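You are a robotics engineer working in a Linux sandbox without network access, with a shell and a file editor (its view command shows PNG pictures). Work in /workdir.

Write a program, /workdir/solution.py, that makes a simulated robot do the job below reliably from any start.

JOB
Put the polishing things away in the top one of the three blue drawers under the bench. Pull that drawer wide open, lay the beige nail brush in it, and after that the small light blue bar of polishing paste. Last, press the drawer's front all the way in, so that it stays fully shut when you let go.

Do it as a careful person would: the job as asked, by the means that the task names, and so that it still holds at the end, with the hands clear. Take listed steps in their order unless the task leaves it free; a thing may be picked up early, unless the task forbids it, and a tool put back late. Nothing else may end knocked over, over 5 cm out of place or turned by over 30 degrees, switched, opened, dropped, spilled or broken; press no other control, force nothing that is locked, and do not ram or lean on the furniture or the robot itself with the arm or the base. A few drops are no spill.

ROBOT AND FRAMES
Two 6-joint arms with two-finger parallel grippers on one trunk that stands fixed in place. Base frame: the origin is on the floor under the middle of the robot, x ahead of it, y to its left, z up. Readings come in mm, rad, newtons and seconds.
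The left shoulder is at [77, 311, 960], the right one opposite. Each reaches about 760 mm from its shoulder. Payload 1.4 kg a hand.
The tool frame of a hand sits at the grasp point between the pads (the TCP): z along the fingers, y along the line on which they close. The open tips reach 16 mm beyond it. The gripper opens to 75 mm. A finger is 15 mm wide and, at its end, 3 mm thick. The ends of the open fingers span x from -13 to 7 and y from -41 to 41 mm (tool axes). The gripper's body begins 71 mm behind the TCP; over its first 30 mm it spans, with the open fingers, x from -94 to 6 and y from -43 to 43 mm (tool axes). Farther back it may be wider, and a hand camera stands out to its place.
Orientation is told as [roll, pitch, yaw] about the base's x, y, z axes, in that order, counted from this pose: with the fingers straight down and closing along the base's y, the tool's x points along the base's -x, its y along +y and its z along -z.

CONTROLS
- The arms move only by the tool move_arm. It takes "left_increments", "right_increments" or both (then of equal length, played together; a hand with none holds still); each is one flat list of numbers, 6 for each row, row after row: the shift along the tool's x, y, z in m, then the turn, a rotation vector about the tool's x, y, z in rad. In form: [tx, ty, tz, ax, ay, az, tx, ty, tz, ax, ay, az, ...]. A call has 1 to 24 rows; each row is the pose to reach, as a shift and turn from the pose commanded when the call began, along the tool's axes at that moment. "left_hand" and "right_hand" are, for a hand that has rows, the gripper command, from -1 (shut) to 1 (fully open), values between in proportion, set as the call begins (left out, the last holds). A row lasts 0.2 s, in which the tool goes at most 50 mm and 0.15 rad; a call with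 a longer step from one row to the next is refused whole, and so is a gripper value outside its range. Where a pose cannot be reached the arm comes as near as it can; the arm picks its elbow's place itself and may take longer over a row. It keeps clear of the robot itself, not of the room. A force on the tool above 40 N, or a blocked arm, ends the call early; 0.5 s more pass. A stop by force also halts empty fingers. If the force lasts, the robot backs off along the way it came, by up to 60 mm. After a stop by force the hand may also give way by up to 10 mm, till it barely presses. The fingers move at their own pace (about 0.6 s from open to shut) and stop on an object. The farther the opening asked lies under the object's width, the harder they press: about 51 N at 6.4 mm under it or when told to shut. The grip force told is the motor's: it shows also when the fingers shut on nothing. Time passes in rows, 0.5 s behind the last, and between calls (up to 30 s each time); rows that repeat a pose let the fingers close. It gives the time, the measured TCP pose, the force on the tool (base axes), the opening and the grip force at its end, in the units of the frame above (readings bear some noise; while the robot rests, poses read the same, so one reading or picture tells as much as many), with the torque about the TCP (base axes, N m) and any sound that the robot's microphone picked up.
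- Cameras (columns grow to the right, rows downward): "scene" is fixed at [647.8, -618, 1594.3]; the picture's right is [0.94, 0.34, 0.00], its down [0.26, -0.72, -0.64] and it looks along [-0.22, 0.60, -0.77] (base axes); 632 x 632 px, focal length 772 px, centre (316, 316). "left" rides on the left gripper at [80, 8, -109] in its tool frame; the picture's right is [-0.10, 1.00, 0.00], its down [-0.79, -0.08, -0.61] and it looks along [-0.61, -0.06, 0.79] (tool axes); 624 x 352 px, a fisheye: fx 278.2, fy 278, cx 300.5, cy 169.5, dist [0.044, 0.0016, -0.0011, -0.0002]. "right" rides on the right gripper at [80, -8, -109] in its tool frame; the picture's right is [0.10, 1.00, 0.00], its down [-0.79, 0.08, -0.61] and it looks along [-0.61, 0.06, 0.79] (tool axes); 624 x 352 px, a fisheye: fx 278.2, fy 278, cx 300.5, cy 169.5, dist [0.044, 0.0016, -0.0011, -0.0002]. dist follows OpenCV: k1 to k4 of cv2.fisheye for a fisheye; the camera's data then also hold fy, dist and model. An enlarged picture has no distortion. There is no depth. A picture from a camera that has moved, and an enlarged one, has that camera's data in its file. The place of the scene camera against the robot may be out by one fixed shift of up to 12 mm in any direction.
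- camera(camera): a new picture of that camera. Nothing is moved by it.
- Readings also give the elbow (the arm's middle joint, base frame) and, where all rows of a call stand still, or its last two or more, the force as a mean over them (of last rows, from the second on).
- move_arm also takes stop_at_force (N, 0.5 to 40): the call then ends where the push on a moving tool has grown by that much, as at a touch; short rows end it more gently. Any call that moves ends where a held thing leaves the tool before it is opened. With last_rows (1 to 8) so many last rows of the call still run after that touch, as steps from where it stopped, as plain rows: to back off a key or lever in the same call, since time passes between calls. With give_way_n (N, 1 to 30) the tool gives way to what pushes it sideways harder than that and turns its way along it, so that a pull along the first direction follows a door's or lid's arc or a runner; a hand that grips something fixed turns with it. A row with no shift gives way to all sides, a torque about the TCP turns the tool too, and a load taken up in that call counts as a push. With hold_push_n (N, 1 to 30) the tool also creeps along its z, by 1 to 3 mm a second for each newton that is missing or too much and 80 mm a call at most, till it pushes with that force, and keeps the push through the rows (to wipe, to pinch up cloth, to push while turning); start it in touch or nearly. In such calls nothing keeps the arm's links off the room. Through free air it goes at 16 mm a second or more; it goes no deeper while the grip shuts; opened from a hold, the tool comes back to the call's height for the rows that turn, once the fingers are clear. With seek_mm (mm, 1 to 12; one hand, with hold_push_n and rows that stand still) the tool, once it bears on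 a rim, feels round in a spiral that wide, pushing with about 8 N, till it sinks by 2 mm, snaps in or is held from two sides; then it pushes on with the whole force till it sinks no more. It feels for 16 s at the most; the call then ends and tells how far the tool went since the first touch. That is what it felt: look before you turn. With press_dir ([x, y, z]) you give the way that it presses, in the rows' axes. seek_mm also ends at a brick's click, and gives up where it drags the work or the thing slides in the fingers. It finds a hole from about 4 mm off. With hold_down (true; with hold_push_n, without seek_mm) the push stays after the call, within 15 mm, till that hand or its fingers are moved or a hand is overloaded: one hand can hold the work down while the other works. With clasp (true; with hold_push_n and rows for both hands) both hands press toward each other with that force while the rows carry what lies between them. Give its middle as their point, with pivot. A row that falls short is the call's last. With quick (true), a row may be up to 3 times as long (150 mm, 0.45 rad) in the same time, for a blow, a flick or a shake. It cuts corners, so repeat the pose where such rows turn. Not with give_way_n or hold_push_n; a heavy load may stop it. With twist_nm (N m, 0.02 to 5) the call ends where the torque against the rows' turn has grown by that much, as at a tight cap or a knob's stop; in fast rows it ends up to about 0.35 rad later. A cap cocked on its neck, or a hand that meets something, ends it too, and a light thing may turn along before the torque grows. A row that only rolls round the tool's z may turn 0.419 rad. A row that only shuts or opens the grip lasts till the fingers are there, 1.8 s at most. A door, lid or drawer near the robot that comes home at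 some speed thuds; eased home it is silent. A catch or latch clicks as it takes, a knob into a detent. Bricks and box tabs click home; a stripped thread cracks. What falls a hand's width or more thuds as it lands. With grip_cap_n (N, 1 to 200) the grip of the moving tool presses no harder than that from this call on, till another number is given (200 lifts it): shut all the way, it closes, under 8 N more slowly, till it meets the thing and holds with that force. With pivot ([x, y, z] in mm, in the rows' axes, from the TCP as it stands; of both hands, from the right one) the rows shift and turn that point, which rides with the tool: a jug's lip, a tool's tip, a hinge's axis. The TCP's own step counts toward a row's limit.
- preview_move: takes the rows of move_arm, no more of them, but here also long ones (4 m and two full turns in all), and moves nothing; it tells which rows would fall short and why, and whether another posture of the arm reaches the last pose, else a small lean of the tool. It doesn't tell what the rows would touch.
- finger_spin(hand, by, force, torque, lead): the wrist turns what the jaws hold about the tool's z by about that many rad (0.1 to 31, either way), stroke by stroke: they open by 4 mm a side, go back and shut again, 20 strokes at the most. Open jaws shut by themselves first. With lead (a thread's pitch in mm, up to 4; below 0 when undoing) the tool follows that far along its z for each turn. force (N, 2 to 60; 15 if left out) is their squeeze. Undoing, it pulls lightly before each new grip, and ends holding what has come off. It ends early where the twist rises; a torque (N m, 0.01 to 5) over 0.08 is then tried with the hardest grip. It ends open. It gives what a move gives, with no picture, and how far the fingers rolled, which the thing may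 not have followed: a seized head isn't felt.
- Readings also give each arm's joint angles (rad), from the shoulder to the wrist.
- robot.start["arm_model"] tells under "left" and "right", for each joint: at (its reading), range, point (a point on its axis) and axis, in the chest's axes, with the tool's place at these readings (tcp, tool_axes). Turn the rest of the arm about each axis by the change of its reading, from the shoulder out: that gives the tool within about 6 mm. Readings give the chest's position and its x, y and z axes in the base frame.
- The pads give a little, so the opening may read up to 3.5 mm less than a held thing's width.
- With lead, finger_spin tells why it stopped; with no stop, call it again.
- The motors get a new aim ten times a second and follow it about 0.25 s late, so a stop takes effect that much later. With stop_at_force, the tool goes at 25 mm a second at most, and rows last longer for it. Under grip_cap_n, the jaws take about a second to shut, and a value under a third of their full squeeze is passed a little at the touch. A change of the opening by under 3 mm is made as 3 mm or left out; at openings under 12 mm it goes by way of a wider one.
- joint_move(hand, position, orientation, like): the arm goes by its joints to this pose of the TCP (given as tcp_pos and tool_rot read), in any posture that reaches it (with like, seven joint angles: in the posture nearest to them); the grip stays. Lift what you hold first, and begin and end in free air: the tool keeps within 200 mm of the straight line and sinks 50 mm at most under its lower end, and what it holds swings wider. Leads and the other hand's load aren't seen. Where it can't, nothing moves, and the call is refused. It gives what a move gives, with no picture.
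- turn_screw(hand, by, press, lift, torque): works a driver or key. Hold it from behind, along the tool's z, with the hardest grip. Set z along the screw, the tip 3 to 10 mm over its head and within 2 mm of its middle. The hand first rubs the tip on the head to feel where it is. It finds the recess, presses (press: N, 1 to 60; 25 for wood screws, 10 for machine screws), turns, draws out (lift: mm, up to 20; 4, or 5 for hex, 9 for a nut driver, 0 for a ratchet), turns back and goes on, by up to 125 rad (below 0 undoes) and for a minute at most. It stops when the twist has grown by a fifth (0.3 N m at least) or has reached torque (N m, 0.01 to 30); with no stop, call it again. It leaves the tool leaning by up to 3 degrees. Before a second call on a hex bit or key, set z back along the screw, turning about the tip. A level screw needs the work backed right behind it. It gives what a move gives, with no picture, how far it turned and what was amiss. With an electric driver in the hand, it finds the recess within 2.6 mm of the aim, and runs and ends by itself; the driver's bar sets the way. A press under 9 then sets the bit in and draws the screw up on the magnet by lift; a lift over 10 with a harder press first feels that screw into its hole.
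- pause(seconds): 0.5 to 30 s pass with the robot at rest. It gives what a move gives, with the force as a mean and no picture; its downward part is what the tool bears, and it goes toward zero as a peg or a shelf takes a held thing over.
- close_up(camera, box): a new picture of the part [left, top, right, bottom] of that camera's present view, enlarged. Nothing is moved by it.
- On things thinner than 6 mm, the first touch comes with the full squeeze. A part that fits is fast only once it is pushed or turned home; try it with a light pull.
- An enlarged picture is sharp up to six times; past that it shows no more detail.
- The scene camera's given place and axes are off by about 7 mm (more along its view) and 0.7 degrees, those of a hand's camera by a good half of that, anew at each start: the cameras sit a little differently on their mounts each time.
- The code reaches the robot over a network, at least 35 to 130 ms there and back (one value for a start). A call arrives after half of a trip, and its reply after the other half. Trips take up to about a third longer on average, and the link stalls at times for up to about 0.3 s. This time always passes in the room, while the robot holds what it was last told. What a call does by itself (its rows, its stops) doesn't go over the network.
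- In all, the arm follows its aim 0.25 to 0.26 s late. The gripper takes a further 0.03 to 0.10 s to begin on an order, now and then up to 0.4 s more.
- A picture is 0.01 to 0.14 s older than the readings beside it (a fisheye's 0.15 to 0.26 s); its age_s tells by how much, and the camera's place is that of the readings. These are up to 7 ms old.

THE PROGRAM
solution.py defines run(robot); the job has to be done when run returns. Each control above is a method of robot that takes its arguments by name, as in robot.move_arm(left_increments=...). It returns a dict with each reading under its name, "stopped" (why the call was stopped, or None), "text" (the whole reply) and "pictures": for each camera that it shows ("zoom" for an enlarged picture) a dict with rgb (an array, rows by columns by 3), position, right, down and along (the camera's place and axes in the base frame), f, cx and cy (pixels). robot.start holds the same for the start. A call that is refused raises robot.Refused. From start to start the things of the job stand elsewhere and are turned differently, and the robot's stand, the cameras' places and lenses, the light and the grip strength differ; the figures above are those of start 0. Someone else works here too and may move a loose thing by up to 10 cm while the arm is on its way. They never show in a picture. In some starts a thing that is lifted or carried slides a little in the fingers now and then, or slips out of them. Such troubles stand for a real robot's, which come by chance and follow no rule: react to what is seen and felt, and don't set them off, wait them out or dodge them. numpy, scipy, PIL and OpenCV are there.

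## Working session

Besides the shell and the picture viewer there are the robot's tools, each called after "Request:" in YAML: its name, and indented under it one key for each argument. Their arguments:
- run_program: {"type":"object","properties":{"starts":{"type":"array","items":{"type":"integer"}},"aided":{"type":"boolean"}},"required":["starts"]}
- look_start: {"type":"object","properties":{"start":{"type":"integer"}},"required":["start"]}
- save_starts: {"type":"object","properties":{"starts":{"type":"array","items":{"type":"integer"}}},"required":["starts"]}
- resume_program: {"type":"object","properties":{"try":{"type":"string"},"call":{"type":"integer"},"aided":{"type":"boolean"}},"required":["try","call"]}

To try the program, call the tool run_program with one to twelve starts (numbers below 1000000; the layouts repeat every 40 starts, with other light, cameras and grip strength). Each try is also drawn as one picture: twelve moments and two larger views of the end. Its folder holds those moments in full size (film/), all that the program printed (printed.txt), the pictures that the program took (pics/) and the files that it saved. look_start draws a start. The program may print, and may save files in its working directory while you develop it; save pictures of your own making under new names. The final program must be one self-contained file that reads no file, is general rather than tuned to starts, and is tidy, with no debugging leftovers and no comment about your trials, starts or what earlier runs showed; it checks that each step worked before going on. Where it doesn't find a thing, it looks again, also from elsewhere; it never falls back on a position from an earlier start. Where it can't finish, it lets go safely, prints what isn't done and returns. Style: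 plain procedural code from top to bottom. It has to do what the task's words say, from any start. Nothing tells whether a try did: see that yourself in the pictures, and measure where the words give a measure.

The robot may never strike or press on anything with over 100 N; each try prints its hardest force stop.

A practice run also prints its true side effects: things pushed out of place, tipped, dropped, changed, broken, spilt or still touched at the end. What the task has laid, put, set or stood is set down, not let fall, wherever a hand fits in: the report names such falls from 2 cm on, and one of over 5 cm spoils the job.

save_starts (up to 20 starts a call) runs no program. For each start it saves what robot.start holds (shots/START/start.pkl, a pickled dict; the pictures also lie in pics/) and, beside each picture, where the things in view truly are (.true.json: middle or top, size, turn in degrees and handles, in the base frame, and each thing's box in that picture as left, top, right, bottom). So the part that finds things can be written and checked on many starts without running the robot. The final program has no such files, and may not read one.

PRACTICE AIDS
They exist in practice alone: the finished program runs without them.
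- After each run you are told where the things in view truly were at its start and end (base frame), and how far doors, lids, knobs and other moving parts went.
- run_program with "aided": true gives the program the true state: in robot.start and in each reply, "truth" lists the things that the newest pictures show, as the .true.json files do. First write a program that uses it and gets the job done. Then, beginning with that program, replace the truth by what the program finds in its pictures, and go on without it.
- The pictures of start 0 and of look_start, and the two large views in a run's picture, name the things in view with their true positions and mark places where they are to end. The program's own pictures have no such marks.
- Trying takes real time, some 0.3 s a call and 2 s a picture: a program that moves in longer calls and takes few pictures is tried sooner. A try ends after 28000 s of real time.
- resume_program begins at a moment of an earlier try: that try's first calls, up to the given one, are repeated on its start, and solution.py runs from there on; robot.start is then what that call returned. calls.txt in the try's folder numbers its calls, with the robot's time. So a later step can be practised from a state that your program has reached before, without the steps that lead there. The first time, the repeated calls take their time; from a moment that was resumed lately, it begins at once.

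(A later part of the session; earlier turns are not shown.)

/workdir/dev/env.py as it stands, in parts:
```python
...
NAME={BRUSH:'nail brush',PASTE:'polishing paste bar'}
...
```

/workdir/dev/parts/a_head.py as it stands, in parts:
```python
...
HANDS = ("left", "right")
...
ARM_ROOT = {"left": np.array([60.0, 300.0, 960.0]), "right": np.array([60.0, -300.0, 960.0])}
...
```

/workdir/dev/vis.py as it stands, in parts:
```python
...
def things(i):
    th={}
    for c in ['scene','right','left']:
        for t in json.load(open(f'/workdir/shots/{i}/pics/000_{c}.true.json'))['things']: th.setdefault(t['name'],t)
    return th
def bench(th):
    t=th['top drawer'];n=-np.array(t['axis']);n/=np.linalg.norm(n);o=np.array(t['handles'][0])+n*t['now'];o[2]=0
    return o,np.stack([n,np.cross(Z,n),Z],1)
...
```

```bash
cd /workdir; cat dev/parts/f_things.py dev/parts/g_drawer.py; cat dev/e4.py dev/logwrap.py dev/env.py
```

```text
# ------------------------------------------------------- seeing the things

SHAPE = {BRUSH: (10.5, 2.5, 14.0), PASTE: (2.0, 1.5, 0.0)}
BLEED = 0.7


def coloured_part(name):
    """Points that span the coloured part of a thing, about the middle of its foot: the bar, or the brush's back."""
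    length, width, height = SIZE[name]
    radius, rounding, foot = SHAPE[name]
    corner = level(np.radians([0, 45, 90]))
    rings = [[length / 2 - radius, width / 2 - radius, z] + (radius - inset) * corner
             for z, inset in ((foot, rounding / 2), (height - rounding, 0.0), (height, rounding))]
    return np.vstack([np.vstack(rings) * [a, b, 1] for a in (-1, 1) for b in (-1, 1)])


def likeness(view, name, floor):
    """For each pixel, from 0 to 1, how well its colour fits the thing. On the dark bench, its top may glare."""
    def above(image, value, softness=0.08):
        return np.clip((image - value) / softness + 0.5, 0, 1)

    tint = view["blue"] * (-1 if name == BRUSH else 1)
    brightest = view["rgb"].max(2).astype(np.float32)
    glare = above(brightest, 0.93 * np.percentile(brightest, 99.8), 12) * above(tint, -0.06) * (floor == BENCH_TOP)
    coloured = above(tint, 0.19) * above(-tint, -0.66) * above(-np.abs(view["green"] - 0.04), -0.11, 0.04)
    return np.maximum(coloured * above(view["light"], np.median(view["light"]) - 1.1, 0.3), glare), coloured


def outline_match(view, like, name, guesses, margin):
    """How well each guess (x, y, z, yaw) has the thing's colour just inside its outline and not just outside."""
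    points = guesses[:, None, :3] + coloured_part(name) @ np.swapaxes(about("z", guesses[:, 3]), 1, 2)
    pixels = project(view, view["camera"], points)
    outward = level(np.linspace(0, 2 * np.pi, 20, endpoint=False))[:, :2]
    corners = np.take_along_axis(pixels, np.argmax(pixels @ outward.T, 1)[..., None], 1)
    sides = np.roll(corners, -1, 1) - corners
    edge = corners + np.array([0.17, 0.5, 0.83])[:, None, None, None] * sides
    weight = np.linalg.norm(sides, axis=-1)
    across = unit(sides[..., ::-1] * [1, -1])
    edge = edge + BLEED * across
    across = across * (1.0 + margin * weight.sum(1) / 300)[:, None, None]
    seen = sample(view["hidden"], edge, 1) == 0
    core = (edge + corners.mean(1, keepdims=True)) / 2
    inside = 0.7 * sample(like, edge - across, 0) + 0.3 * sample(like, core, 0)
    match = (weight * seen * (inside - sample(like, edge + across, 0))).sum((0, 2))
    return match / ((weight * np.where(seen, 1, 0.4)).sum((0, 2)) + 1e-9)


def find_thing(job, view, name, floor):
    """Where the view shows a thing lying on the bench's top or the drawer's floor: (x, y, z, yaw), or None."""
    like, coloured = likeness(view, name, floor)
    near_colour = cv2.dilate(coloured, np.ones((15, 15), np.uint8)) > 0.5
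    pixels = np.argwhere((cv2.erode(like, np.ones((5, 5), np.uint8)) > 0.5) & near_colour & (view["hidden"] == 0))[:, ::-1] + 0.5
    places = cast(view, view["camera"], pixels, floor + SIZE[name][2] - 9)
    if floor == BENCH_TOP:
        low, high = (BENCH_EDGE - 10, BENCH_END), (320, 650)
    else:
        low, high = (FRONT_BACK - job["out"], -DRAWER_HALF), (DRAWER_BACK - job["out"], DRAWER_HALF)
    on_floor = ((to_bench(job, places)[:, :2] > low) & (to_bench(job, places)[:, :2] < high)).all(1)
    places = np.unique(np.round(places[on_floor, :2] / 7), axis=0) * 7
    if not len(places):
        return None
    chance = np.random.default_rng(0)
    which, yaws = grid(chance.permutation(len(places))[:900], np.radians(np.arange(0, 180, 20)))
    guesses = np.c_[places[which], 0 * yaws + floor, yaws]
    rough = outline_match(view, like, name, guesses, 6.0)
    sight = unit(np.c_[places, np.full(len(places), floor)] - view["camera"][0])[which]
    found = []
    for _ in range(3):
        first = np.argmax(rough)
        best = guesses[first]
        rough[np.linalg.norm(guesses[:, :2] - best[:2], axis=1) < 40] = -1
        for size in (6.0, 4.0, 3.0, 2.0, 1.3, 0.8, 0.5):
            steps = chance.normal(0, size, (250, 5))
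            tries = best + np.c_[steps[:, :3] * [0.6, 0.6, 0.3] + steps[:, 4:] * sight[first], 0.025 * steps[:, 3]]
            scores = outline_match(view, like, name, tries, size) - 0.0015 * (tries[:, 2] - floor) ** 2
            best = tries[np.argsort(scores)[-12:]].mean(0)
        found.append((outline_match(view, like, name, best[None], 2.0)[0], best))
    score, best = max(found, key=lambda pair: pair[0])
    view["dbg2"] = sorted([round(f[0], 2) for f in found])[::-1], best
    return best if score > (0.65 if floor == BENCH_TOP else 0.45) else None


def see_contents(job, view):
    """Note which spots of the open drawer's floor the view shows to be taken, and which free."""
    out = job["out"]
    spots = DRAWER_SPOTS - [out, 0, 0]
    pixels = project(view, view["camera"], from_bench(job, spots))
    hidden = cv2.dilate(view["hidden"], np.ones((9, 9), np.uint8))
    walls = [(np.subtract(low, 5), np.add(high, 5)) for low, high in furniture_boxes(out) if high[2] > DRAWER_FLOOR]
    seen = (sample(hidden, pixels, 1) == 0) & ~behind_boxes(to_bench(job, view["camera"][0]), spots, walls, 1.0)
    detail = np.abs(view["light"] - cv2.GaussianBlur(view["light"], (0, 0), 2.5))
    taken = cv2.dilate(((detail > 0.05) | (np.abs(view["blue"]) > 0.22)).astype(np.uint8), np.ones((3, 3), np.uint8))
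    job["taken"] = np.where(seen, sample(taken, pixels, 0) > 0, job["taken"])
    return seen


# ------------------------------------------------------------ getting ready

def other(hand):
    return HANDS[1 - HANDS.index(hand)]


def bench_yaw(job):
    return np.arctan2(job["bench"][1][1, 0], job["bench"][1][0, 0])


def viewpoint(job, hand, target, distance, yaw, lean):
    """A pose from which the hand's camera sees the target, as like the wish as there is room for, or None."""
    farther, aside, leans = grid([0.85, 1.0, 1.2, 1.5, 1.9, 2.4], np.arange(-1.6, 1.61, 0.16), np.arange(0.0, 1.11, 0.1))
    axes = tool_axes(yaw + aside, leans)
    ray = axes @ unit([-0.33, 0, 1])
    poses = target - distance * farther[:, None] * ray - axes @ job["mount"][hand][0], axes
    gaps = clearance(job, hand, poses, FULL_OPENING, boxes=loose_boxes(job))
    cost = aside ** 2 + 3 * (leans - lean) ** 2 + 2 * np.log(farther) ** 2 + 0.05 * np.maximum(35 - gaps, 0)
    best = np.argmin(cost + 100 * (gaps < 18) + 100 * (motor_angles(job, hand, poses)[1] < 8))
    return (poses[0][best], axes[best]) if gaps[best] >= 18 else None


def look_at(job, hand, target, distance, yaw, lean, out_spread=0.5):
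    """Take the hand's camera to where it sees the target, and look. Gives None if it can't get there."""
    pose = viewpoint(job, hand, target, distance, yaw, lean)
    if pose is None:
        return None
    rest(job, other(hand))
    travel(job, hand, pose, FULL_OPENING)
    return look(job, hand, out_spread)


def find_bench(job):
    """Find the bench in the scene camera's picture, with the arms out of the way."""
    for _ in range(3):
        view = make_view(job, "scene", job["robot"].camera(camera="scene")["pictures"]["scene"])
        job["bench"] = guess_bench(view)
        if job["bench"] is None:
            continue
        camera, spread = given_camera(view), np.diag([25, 25, 7, 0.006, 0.006, 0.015])
        shift = spread @ line_up(job, view, camera, spread, 0.0, 0.5)[0][:6]
        back = turn(-shift[5] * UP)
        job["bench"] = camera[0] + back @ (job["bench"][0] - camera[0] - shift[:3] * [1, 1, 0]), back @ job["bench"][1]
        locate(job, view)
        print("bench", view["dbg"], view["located"])
        return view
    raise Trouble("the blue drawers were not found")


def learn_arm(job, hand):
    """Look at the drawers from several sides, to learn where the hand truly is."""
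    located = 0
    for aside, lean in ((-0.6, 0.7), (0.6, 0.7), (0.0, 0.35), (0.0, 0.8), (-0.3, 0.5), (0.3, 0.5)):
        view = look_at(job, hand, from_bench(job, HANDLE_HEIGHTS[0] * UP), 290, bench_yaw(job) + aside, lean)
        print("learn", hand, view and (np.array(view["dbg"]), view["located"]))
        located += bool(view and view["located"])
        if located == 3:
            return
    if not located:
        raise Trouble("the %s hand's camera did not find the drawers" % hand)


# --------------------------------------------------------------- the drawer

def slide_poses(job, way, outs):
    """The hand's poses at the drawer's front for these travels of the drawer.

    A way is: where along the front, how high, how far out, the side that the gripper's body lies on,
    its swivel, and its tilt below level with the drawer shut, half out and out.
    """
    aside, height, depth, side, swivel, shut, half, wide = (np.asarray(part, float)[..., None] for part in way)
    t = np.clip(outs / DRAWER_TRAVEL, 0, 1)
    tilt = shut + (half - shut) * np.minimum(2 * t, 1) + (wide - half) * np.maximum(2 * t - 1, 0)
    axes = job["bench"][1] @ about("y", tilt) @ about("z", swivel) @ about("x", side * np.pi / 2) @ about("y", np.pi / 2)
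    return from_bench(job, np.stack(np.broadcast_arrays(depth - outs, aside, height), -1)), axes


def plan_slide(job, asides, height, depth, opening):
    """The hand and the way that have most room to move the drawer over its whole travel."""
    ways = np.array(grid(asides, [height], [depth], [-1, 1], np.radians([-30, -15, 0, 15, 30]), np.radians([20, 30, 40]),
                         np.radians([20, 35, 50, 65]), np.radians([35, 50, 65, 80])))
    ways = ways[:, (ways[5] <= ways[6] + 0.1) & (ways[6] <= ways[7])]
    outs = np.linspace(0, DRAWER_TRAVEL + 10, 7)
    places, axes = slide_poses(job, ways, outs)
    best = -np.inf, None, None
    for hand in HANDS:
        gaps = [clearance(job, hand, (places[:, k], axes[:, k]), opening, out, skip=14) for k, out in enumerate(outs)]
        gaps += [clearance(job, hand, backed_off((places[:, k], axes[:, k]), 70), opening, outs[k], skip=14) for k in (0, -1)]
        spare = motor_angles(job, hand, (places, axes))[1].min(1)
        score = (np.minimum(np.min(gaps, 0), 28) + 0.5 * np.minimum(spare, 25)
                 - 8 * np.abs(ways[4]) - 5 * (ways[7] - ways[5]) - 8 * np.abs(ways[5] - 0.55))
        k = np.argmax(score)
        print("slide", hand, ways[:4, k], np.degrees(ways[4:, k]), "gap", np.min(gaps, 0)[k].round(), "spare", spare[k].round())
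        if np.min(gaps, 0)[k] > 0 and score[k] > best[0]:
            best = score[k], hand, ways[:, k]
    if best[1] is None:
        raise Trouble("the top drawer is out of reach")
    return best[1:]


def slide_pose(job, way, out):
    places, axes = slide_poses(job, way, np.array([out]))
    return places[0], axes[0]


def measure_drawer(job, hand):
    """See how far out the top drawer is."""
    for eye in (hand, "scene"):
        view = look(job, eye, 20.0)
        print("measure", eye, view["out"], np.array(view["dbg"]))
    if view["out"] is not None:
        job["out"] = view["out"]


def open_drawer(job):
    """Pull the top drawer all the way out by its handle."""
    hand, way = plan_slide(job, [0.0], HANDLE_HEIGHTS[0], 0.0, 20)
    rest(job, other(hand))
    for attempt in range(4):
        travel(job, hand, backed_off(slide_pose(job, way, job["out"]), 70), FULL_OPENING)
        view = look(job, hand)
        print("at handle", np.array(view["dbg"]))
        grasp = slide_pose(job, way, job["out"])
        follow(job, hand, straight(true_pose(job, hand), backed_off(grasp, 30)), step=15, opening=36)
        settle(job, hand, backed_off(grasp, 30))
        nudge(job, hand, grasp[0] - true_pose(job, hand)[0], step=10)
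        settle(job, hand, grasp)
        nudge(job, hand, opening=0, grip_cap_n=200)
        print("grip", opening_of(job, hand), to_bench(job, true_pose(job, hand)[0]))
        if 6 < opening_of(job, hand) < 14:
            pull = slide_poses(job, way, np.linspace(job["out"], DRAWER_TRAVEL + 15, 60))
            follow(job, hand, pull, step=12)
            job["out"] = min(-to_bench(job, true_pose(job, hand)[0])[0], DRAWER_TRAVEL)
            print("pulled", opening_of(job, hand), to_bench(job, true_pose(job, hand)[0]), job["reading"][hand + "_wrist_force"])
        relax(job, hand)
        nudge(job, hand, opening=28)
        nudge(job, hand, -70 * true_pose(job, hand)[1][:, 2], step=15)
        measure_drawer(job, hand)
        return hand


def shut_drawer(job):
    """Press the top drawer's front all the way in, with the fingertips."""
    hand, way = plan_slide(job, [-115.0, 115.0], 645.0, FRONT_FACE - 13, 0)
    rest(job, other(hand))
    inward = job["bench"][1][:, 0]
    start = slide_pose(job, way, job["out"] + 25)
    travel(job, hand, backed_off(start, 70), 0)
    follow(job, hand, straight(true_pose(job, hand), start), step=20)
    follow(job, hand, slide_poses(job, way, np.linspace(job["out"] + 25, 40, 60)), step=15)
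    print("pushed", to_bench(job, true_pose(job, hand)[0]), job["reading"][hand + "_wrist_force"] @ job["bench"][1])
    follow(job, hand, slide_poses(job, way, np.linspace(40, 10, 10)), step=5)
    for _ in range(14):
        stop = nudge(job, hand, 5 * inward, step=3)
        force = job["reading"][hand + "_wrist_force"] @ job["bench"][1]
        print("press", to_bench(job, true_pose(job, hand)[0]), force, [t["now"] for t in job["reading"]["truth"] if t["name"] == "top drawer"])
        if stop or -force[0] > 30:
            break
    job["out"] = 0.0
    relax(job, hand)
    nudge(job, hand, -60 * true_pose(job, hand)[1][:, 2], step=15)
    measure_drawer(job, hand)
    return hand

def loose_boxes(job): return [((0,-250,780),(330,600,820))]
def run(robot):
    job=new_job(robot)
    th={t['name']:t for t in robot.start['truth']}
    find_bench(job)
    for h in HANDS: rest(job,h)
    for h in HANDS: learn_arm(job,h)
    h=open_drawer(job)
    for hh in(h,other(h)):
        look_at(job,hh,from_bench(job,[-110,0,590]),330,bench_yaw(job),.1,20.)
        for n,t in th.items():
            if 'brush' in n or 'paste' in n:
                p=np.array(t['centre']);d=p-ARM_ROOT[hh]
                look_at(job,hh,p,210,np.arctan2(d[1],d[0]),.6)
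    rest(job,hh)
    look(job,'scene')
    shut_drawer(job)

import pickle as _pickle, time as _time
class _Logged:
    def __init__(s,robot):
        s._r=robot;s.start=robot.start;s.Refused=robot.Refused;s.log=[dict(robot.start,call='start',args={})];s.notes=[]
    def __getattr__(s,n):
        f=getattr(s._r,n)
        def g(**kw):
            r=f(**kw);d=dict(r,call=n,args=kw);s.log.append(d)
            if r.get('stopped'): print('   [call %d %s stopped: %s]'%(len(s.log)-1,n,r['stopped']))
            for k in r:
                if 'sound' in k or 'heard' in k: print('   [call %d %s: %s]'%(len(s.log)-1,k,r[k]))
            return r
        return g
    def note(s,**kw): s.notes.append(dict(kw,at=len(s.log)-1))
_run=run
_locate=locate
def locate(job,view,out_spread=0.5):
    import copy
    job['robot'].note(kind='locate',job=copy.deepcopy({k:v for k,v in job.items() if k not in('robot','reading','mount votes')}),eye=view['eye'],out_spread=out_spread)
    return _locate(job,view,out_spread)
def run(robot):
    w=_Logged(robot);np.set_printoptions(precision=1,suppress=True,linewidth=200)
    try: _run(w)
    finally: _pickle.dump((w.log,w.notes),open('log.pkl','wb'))
import sys,time,pickle,glob,os,types;sys.path.insert(0,'/workdir/dev')
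import vis,plot
for _f in sorted(glob.glob('/workdir/dev/parts/*.py')): exec(compile(open(_f).read(),_f,'exec'))
np.set_printoptions(precision=1,suppress=True,linewidth=200)
def fake(start): return types.SimpleNamespace(start=start)
from mont import mont
def overlay(job,v,out):
    im=v['rgb'].copy();cam=v['camera'];m=furniture_marks(to_bench(job,cam[0]),out)
    f,px,ac,iv=find_marks(job,v,cam,m,4);P=project(v,cam,from_bench(job,m[0]));ok=f&(np.abs(((P-px)*ac).sum(1))<1.5)
    for p,a,b in zip(P,ok,iv):
        if b: cv2.circle(im,(int(p[0]),int(p[1])),2,(0,255,0) if a else (255,0,0),-1)
    return im
def replay(run):
    """yield (k, job, view, out_spread) for each located picture"""
    log,notes=pickle.load(open(f'/workdir/runs/{run}/log.pkl','rb'))
    for n in notes:
        if n['kind']!='locate': continue
        k=n['at'];job=dict(n['job']);job['reading']=[e for e in log[:k] if 'left_tcp_pos' in e][-1]
        keep=dict(job['mount shift']);job['mount votes']={h:0. for h in HANDS}
        global learn_mount
        lm=learn_mount;learn_mount=lambda *a:None
        v=make_view(job,n['eye'],log[k]['pictures'][n['eye']]);learn_mount=lm
        v['truth']={t['name']:t for t in log[k].get('truth',[])};v['log']=log
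        yield k,job,v,n['out_spread']
NAME={BRUSH:'nail brush',PASTE:'polishing paste bar'}
def thing_error(job,th,name,p):
    o,B=vis.bench(th);t=th[NAME[name]];c=from_bench(job,(np.array(t['centre'])-o)@B)-[0,0,SIZE[name][2]/2]
    yaw=np.radians(t['yaw'])+turn_between(B,job['bench'][1])[2]
    return np.r_[(p[:3]-c)@job['bench'][1],(np.degrees(p[3]-yaw)+90)%180-90]
def draw_thing(im,v,name,p):
    P=project(v,v['camera'],p[:3]+coloured_part(name)@about('z',p[3]).T);cv2.polylines(im,[cv2.convexHull((P*8-4).astype(np.int32))],True,(255,0,0),1,cv2.LINE_AA,3);return P.mean(0)
```

View /workdir/start0/pics/000_scene.png

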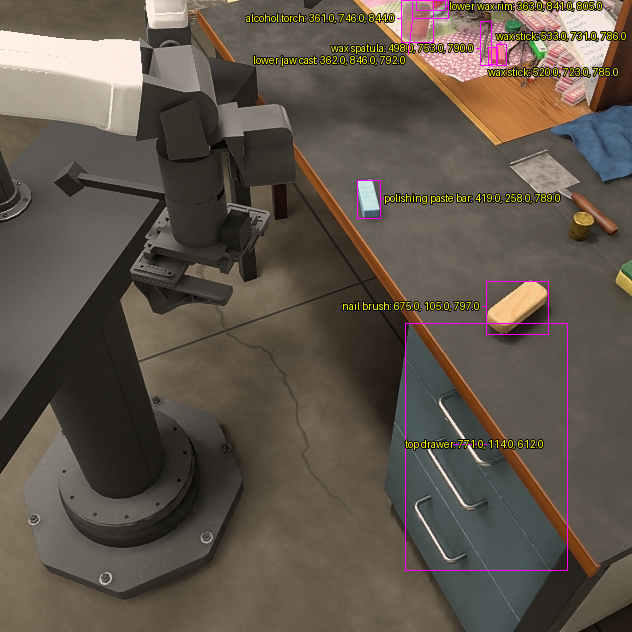

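```bash
cd /workdir; ls runs; ls runs/006*; cat dev/vis.py dev/plot.py dev/mont.py | head -120; cat dev/t10.py; cat dev/t13.py; cat shots/0/pics/*scene*.true.json | head -c 3000; nproc
```

```text
002_start4
003_start1
005_start15
005_start17
005_start2
005_start3
005_start42
005_start9
006_start1
006_start16
006_start9
runs/006_start1:
calls.txt
film
film.png
log.pkl
pics
printed.txt
solution.py

runs/006_start16:
calls.txt
film
film.png
log.pkl
pics
printed.txt
solution.py

runs/006_start9:
calls.txt
film
film.png
log.pkl
pics
printed.txt
solution.py
import numpy as np, cv2, json, pickle
from scipy.spatial.transform import Rotation as Rot
from scipy.optimize import least_squares
Z=np.array([0,0,1.])
def axes(pic):
    A=np.stack([pic['right'],pic['down'],pic['along']],1).astype(float)
    u,_,v=np.linalg.svd(A);return u@v
def cam_project(pic,c):
    if pic.get('model')=='fisheye':
        r=np.hypot(c[...,0],c[...,1])+1e-9;t=np.arctan2(r,c[...,2]);k=pic['dist'];t2=t*t
        s=t*(1+t2*(k[0]+t2*(k[1]+t2*(k[2]+t2*k[3]))))/r
    else: s=1/np.maximum(c[...,2],1e-3)
    return np.stack([pic['cx']+pic['f']*s*c[...,0],pic['cy']+pic.get('fy',pic['f'])*s*c[...,1]],-1)
def project(pic,P,d=None):
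    A=axes(pic);o=np.array(pic['position'])
    if d is not None: A=Rot.from_rotvec(d[3:6]).as_matrix()@A;o=o+d[:3]
    return cam_project(pic,(np.asarray(P,float)-o)@A)
def things(i):
    th={}
    for c in ['scene','right','left']:
        for t in json.load(open(f'/workdir/shots/{i}/pics/000_{c}.true.json'))['things']: th.setdefault(t['name'],t)
    return th
def bench(th):
    t=th['top drawer'];n=-np.array(t['axis']);n/=np.linalg.norm(n);o=np.array(t['handles'][0])+n*t['now'];o[2]=0
    return o,np.stack([n,np.cross(Z,n),Z],1)
def corners(t):
    c=np.array(t['centre']);s=np.array(t['size'])/2;R=Rot.from_euler('z',t['yaw'],degrees=True).as_matrix()
    return c+np.array([[a,b,d] for a in(-1,1) for b in(-1,1) for d in(-1,1)])*s@R.T
def load(i): return pickle.load(open(f'/workdir/shots/{i}/start.pkl','rb'))
import numpy as np,cv2
COL=[(200,0,0),(0,150,0),(0,0,220),(200,150,0),(180,0,180),(0,170,170),(0,0,0),(120,120,120)]
def panel(series,w=280,h=320,title='',line=False):
    im=np.full((h,w,3),255,np.uint8)
    X=np.concatenate([s[0] for s in series]);Y=np.concatenate([s[1] for s in series])
    x0,x1,y0,y1=X.min(),X.max()+1e-9,Y.min(),Y.max()+1e-9
    f=lambda x,y:(int(35+(x-x0)/(x1-x0)*(w-45)),int(h-25-(y-y0)/(y1-y0)*(h-50)))
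    if y0<0<y1: cv2.line(im,f(x0,0),f(x1,0),(200,200,200))
    if x0<0<x1: cv2.line(im,f(0,y0),f(0,y1),(200,200,200))
    for k,s in enumerate(series):
        P=[f(x,y) for x,y in zip(*s)]
        for p in P: cv2.circle(im,p,2 if line else 3,COL[k%8],-1)
        if line: cv2.polylines(im,[np.array(P)],False,COL[k%8])
    for t,p in((f'{y1:.1f}',(0,28)),(f'{y0:.1f}',(0,h-25)),(f'{x0:.2f}',(25,h-6)),(f'{x1:.2f}',(w-45,h-6)),(title,(60,14))): cv2.putText(im,t,p,0,.4,(0,0,0))
    cv2.rectangle(im,(0,0),(w-1,h-1),(0,0,0));return im
def save(rows,name): cv2.imwrite(name,np.vstack([np.hstack(r) for r in rows])[...,::-1])
import sys,pickle,cv2,numpy as np
def mont(ims,name,cols=3,w=520,gain=1.3):
    ims=[cv2.resize(np.clip(i*gain,0,255).astype(np.uint8),(w,int(i.shape[0]*w/i.shape[1])),interpolation=cv2.INTER_AREA) for i in ims]
    rows=[]
    for k in range(0,len(ims),cols):
        r=ims[k:k+cols];h=max(i.shape[0] for i in r)
        rows.append(np.hstack([np.pad(i,((0,h-i.shape[0]),(0,0),(0,0))) for i in r]+[np.zeros((h,w,3),np.uint8)]*(cols-len(r))))
    cv2.imwrite(name,np.vstack(rows)[...,::-1])
if __name__=='__main__':
    log,notes=pickle.load(open(f'runs/{sys.argv[1]}/log.pkl','rb'));lo,hi=(int(a) for a in sys.argv[2:4]);ims=[]
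    for k,e in enumerate(log):
        if lo<=k<=hi and e['call']=='camera':
            im=list(e['pictures'].values())[0]['rgb'].copy();cv2.putText(im,str(k),(5,22),0,.8,(255,0,255),2);ims.append(im)
    ims.sort(key=lambda i:i.shape[0]);mont(ims,'pics/m1.png')
from env import *
exec(open('dev/e4.py').read())
for i in [0,1,2,3,9,15,16,17]:
    s=vis.load(i);r=fake(s);r.camera=lambda camera:s
    job=new_job(r);find_bench(job);o,B=vis.bench(vis.things(i));print(i,o,(job['bench'][0]-o)@B,np.degrees(turn_between(B,job['bench'][1])[2]).round(1))
    t=time.time();h,w=plan_slide(job,[0.],648,0,20);p=slide_pose(job,w,0);print((B.T@p[1]).T.ravel(),time.time()-t);plan_slide(job,[-115,115],645,20,0)
from env import *
import io,contextlib
res=[]
def test(job,v,th,tag):
    for n in NAME:
        t=time.time();v['dbg2']=None;p=find_thing(job,v,n,BENCH_TOP)
        if v['dbg2'] is None: print(tag,n[:4],'no seeds');continue
        e=thing_error(job,th,n,v['dbg2'][1]);sc=v['dbg2'][0]
        im=v['rgb'].copy();x,y=draw_thing(im,v,n,v['dbg2'][1]).astype(int);im=np.pad(im,((100,100),(100,100),(0,0)))[y+40:y+160,x+10:x+190]
        im=cv2.resize(im,None,fx=2,fy=2);cv2.putText(im,f'{tag} {sc[0]}',(3,18),0,.6,(255,0,255),2)
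        res.append((v['eye']=='scene',n,sc,e,im,tag,time.time()-t))
for i in sorted(int(d) for d in os.listdir('shots')):
    s=vis.load(i);r=fake(s);r.camera=lambda camera:s;job=new_job(r)
    with contextlib.redirect_stdout(io.StringIO()): v=find_bench(job)
    test(job,v,vis.things(i),str(i))
for st in (1,9,16):
    log,notes=pickle.load(open(f'runs/006_start{st}/log.pkl','rb'));th={t['name']:t for t in log[0]['truth']}
    r=fake(log[0]);r.camera=lambda camera:log[1];job=new_job(r);find_bench(job)
    for k,e in enumerate(log):
        if 'left_tcp_pos' in e: job['reading']=e
        if e['call']!='camera' or k<2: continue
        h=e['args']['camera'];job['out']=318. if 24<k<46 else 0.
        v=locate(job,make_view(job,h,e['pictures'][h]),20. if job['out'] else .5)
        if h!='scene' and 30<k<44: test(job,v,th,f'{st}/{k}')
for r in res:
    if not r[0] or r[2][0]<.8 or np.abs(r[3]).max()>25 or r[2][1]>.55: print(r[5],r[1][:4],[float(a) for a in r[2]],r[3])
print('scene rms',np.sqrt(np.mean([r[3]**2 for r in res if r[0]],0)),'time',np.mean([r[6] for r in res]))
res.sort(key=lambda r:r[2][0]);mont([r[4] for r in res if r[0]][:8]+[r[4] for r in res if not r[0] and r[2][0]>.3][:16],'pics/m1.png',cols=4,w=360,gain=1.)
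{"time_s": 0.0, "things": [{"name": "top drawer", "centre": [771.0, 114.0, 612.0], "handles": [[646.0, -12.0, 647.0]], "moves": "slides", "axis": [-0.71, -0.71, 0.0], "now": 0.0, "shut_open": [0.0, 320.0], "box": [405, 323, 567, 570]}, {"name": "nail brush", "centre": [675.0, 105.0, 797.0], "size": [95.0, 36.0, 34.0], "yaw": -119.0, "tilt": 0, "foot_top_z": [780.0, 814.0], "box": [486, 281, 548, 334]}, {"name": "polishing paste bar", "centre": [419.0, 258.0, 789.0], "size": [70.0, 25.0, 18.0], "yaw": -64.0, "tilt": 0, "foot_top_z": [780.0, 798.0], "box": [357, 180, 380, 218]}, {"name": "torch head", "centre": [361.0, 746.0, 917.0], "size": [34.0, 33.0, 44.0], "yaw": -65.0, "tilt": 0, "foot_top_z": [895.0, 939.0]}, {"name": "alcohol torch", "centre": [361.0, 746.0, 844.0], "size": [54.0, 53.0, 126.0], "yaw": -65.0, "tilt": 0, "foot_top_z": [781.0, 907.0], "box": [401, 0, 433, 42]}, {"name": "wax stick", "centre": [520.0, 723.0, 785.0], "size": [43.0, 12.0, 9.0], "yaw": -72.0, "tilt": 0, "foot_top_z": [781.0, 790.0], "box": [488, 47, 497, 64]}, {"name": "wax spatula", "centre": [498.0, 753.0, 790.0], "size": [136.0, 6.0, 6.0], "yaw": -85.0, "tilt": 19, "foot_top_z": [778.0, 802.0], "box": [480, 21, 491, 65]}, {"name": "lower wax rim", "centre": [363.0, 841.0, 805.0], "size": [65.0, 51.0, 21.0], "yaw": 7.0, "tilt": 0, "foot_top_z": [795.0, 815.0], "box": [415, 0, 445, 10]}, {"name": "wax stick", "centre": [533.0, 731.0, 786.0], "size": [54.0, 14.0, 11.0], "yaw": -75.0, "tilt": 0, "foot_top_z": [781.0, 792.0], "box": [496, 44, 506, 65]}, {"name": "lower jaw cast", "centre": [362.0, 846.0, 792.0], "size": [72.0, 70.0, 21.0], "yaw": 7.0, "tilt": 0, "foot_top_z": [781.0, 802.0], "box": [412, 0, 448, 18]}]}2
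```

```bash
cd /workdir; python3 dev/mont.py 006_start16 24 48; cat runs/006_start16/printed.txt | cut -c1-200 | head -60; python3 - <<'E'
import sys;sys.path.insert(0,'dev')
from env import *
for i in range(20):
    th=vis.things(i);o,B=vis.bench(th);s=''
    for n in NAME.values():
        t=th[n];c=(np.array(t['centre'])-o)@B;y=(t['yaw']-np.degrees(np.arctan2(B[1,0],B[0,0]))+90)%180-90
        d=[np.linalg.norm((np.array(t['centre'])-ARM_ROOT[h])[:2]) for h in HANDS]
        s+=f' | n{c[0]:4.0f} e{c[1]:4.0f} yaw{y:4.0f} dL{d[0]:4.0f} dR{d[1]:4.0f}'
    print(i,o[:2].round(),round(np.degrees(np.arctan2(B[1,0],B[0,0]))),s)
E
```

```text
bench (np.float64(2.6656486164112425), np.int64(230), 263, np.int64(26), np.int64(34), np.float64(0.42166250546402945)) True
learn left (array([  5.3, 129. , 149. ,  61. ,  66. ,   0.5]), np.True_)
learn left (array([  2.4, 184. , 186. ,  66. ,  67. ,   0.5]), np.True_)
learn left (array([  2. , 146. , 180. ,  58. ,  67. ,   0.4]), np.True_)
learn right (array([ 10.8, 108. , 119. ,  62. ,  64. ,   0.5]), np.True_)
learn right (array([  8.8, 132. , 161. ,  51. ,  58. ,   0.4]), np.True_)
learn right (array([  3.3, 164. , 178. ,  66. ,  67. ,   0.3]), np.True_)
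slide left [  0. 648.   0.  -1.] [ 0. 20. 20. 35.] gap -281.0 spare -181.0
slide right [  0. 648.   0.  -1.] [-15.  30.  35.  35.] gap 8.0 spare 83.0
at handle [  5.8 134.  137.   27.   27.    0.4]
grip 9.5 [  1.1  -0.5 650. ]
pulled 9.4 [-324.    -0.3  650.8] [6.9, -10.7, 0.0]
measure right 322.94502726700006 [ 10.  115.  138.   32.   41.    1.7]
measure scene None [  0.9 176.  238.   40.   96.    1.3]
slide left [115. 645.  20.  -1.] [ 0. 20. 20. 35.] gap -277.0 spare -177.0
slide right [115. 645.  20.  -1.] [ 0. 20. 20. 35.] gap 23.0 spare 69.0
pushed [-27.  115.6 641.3] [-5.9 -4.   6.1]
   [call 49 heard: thud]
press [ 14.5 117.5 649. ] [-1.6 -0.   1.4] [0.1]
press [ 18.3 117.  650.2] [-6.6 -2.8  6.2] [-0.0]
press [ 18.7 117.5 649.8] [-9.3 -3.4  7.9] [-0.0]
press [ 19.  117.9 649.7] [-10.5  -0.9   4.8] [-0.0]
press [ 19.3 118.1 649.3] [-15.1  -4.9   9.2] [-0.0]
press [ 19.5 117.8 649.2] [-18.6  -4.5  11. ] [-0.0]
press [ 19.8 117.9 648.9] [-22.3  -4.1  12.9] [-0.0]
press [ 20.3 118.2 648.5] [-24.6  -5.3  15.2] [-0.0]
press [ 20.7 118.4 648.3] [-27.1  -5.5  15.6] [-0.0]
   [call 58 move_arm stopped: stopped in row 2 (right hand): the force on the tool passed its limit at 40 N (the readings are from after the stop); the commanded pose is now the measured one]
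press [ 17.4 113.6 651.7] [-4.7 -3.1  2.9] [-0.0]
measure right 0.20579993318067308 [  5.8 103.  111.   15.   18.    1.3]
measure scene -0.16426197138484674 [  2.4 193.  263.   25.   34.    0.8]
0 [646. -12.] 45  | n 103 e  62 yaw  16 dL 645 dR 736 | n  30 e 351 yaw  71 dL 361 dR 664
1 [698. -65.] 0  | n  38 e 122 yaw -84 dL 718 dR 764 | n  77 e 290 yaw -40 dL 719 dR 887
2 [648. -65.] 0  | n  37 e 119 yaw  83 dL 672 dR 718 | n  17 e 222 yaw  86 dL 622 dR 758
3 [646. -12.] 45  | n  25 e 114 yaw  44 dL 565 dR 650 | n  99 e 337 yaw  22 dL 418 dR 728
4 [646. -12.] 45  | n  28 e  45 yaw -37 dL 630 dR 667 | n 102 e 214 yaw  38 dL 515 dR 720
5 [698. -65.] 0  | n  47 e  39 yaw  63 dL 759 dR 738 | n  82 e 202 yaw -18 dL 738 dR 842
6 [646. -12.] 45  | n 146 e 181 yaw -43 dL 567 dR 764 | n 116 e  89 yaw -14 dL 628 dR 744
7 [648. -15.] 0  | n  49 e 213 yaw  62 dL 645 dR 809 | n 117 e 171 yaw  81 dL 720 dR 840
8 [646. -12.] 45  | n  23 e  74 yaw  -6 dL 601 dR 656 | n  98 e 262 yaw  61 dL 474 dR 717
9 [ 598. -115.] 0  | n 120 e  34 yaw -12 dL 760 dR 693 | n  72 e 248 yaw -18 dL 632 dR 748
10 [698. -65.] 0  | n  34 e  53 yaw -75 dL 741 dR 731 | n  40 e 188 yaw -76 dL 701 dR 799
11 [648. -65.] 0  | n  98 e  83 yaw   2 dL 742 dR 756 | n  66 e 298 yaw  -4 dL 657 dR 844
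12 [648. -65.] 0  | n  78 e 105 yaw -59 dL 715 dR 748 | n  87 e 257 yaw  -6 dL 684 dR 835
13 [548. -65.] 0  | n 174 e 163 yaw  44 dL 692 dR 772 | n  89 e 176 yaw  75 dL 607 dR 708
14 [646. -12.] 45  | n 164 e  58 yaw  63 dL 679 dR 797 | n  60 e 274 yaw  89 dL 442 dR 681
15 [598. -65.] 0  | n  73 e   8 yaw  22 dL 708 dR 658 | n 125 e 154 yaw  15 dL 696 dR 769
16 [ 483. -504.] -45  | n 151 e  89 yaw -11 dL1035 dR 643 | n  71 e 347 yaw  28 dL 942 dR 719
17 [575.  59.] 45  | n 108 e  36 yaw -72 dL 583 dR 730 | n 139 e 165 yaw  39 dL 498 dR 759
18 [598. -65.] 0  | n  93 e  29 yaw  69 dL 715 dR 684 | n  53 e 281 yaw  -4 dL 597 dR 785
19 [648. -65.] 0  | n  44 e  64 yaw  81 dL 700 dR 699 | n  97 e 193 yaw  12 dL 706 dR 808
```

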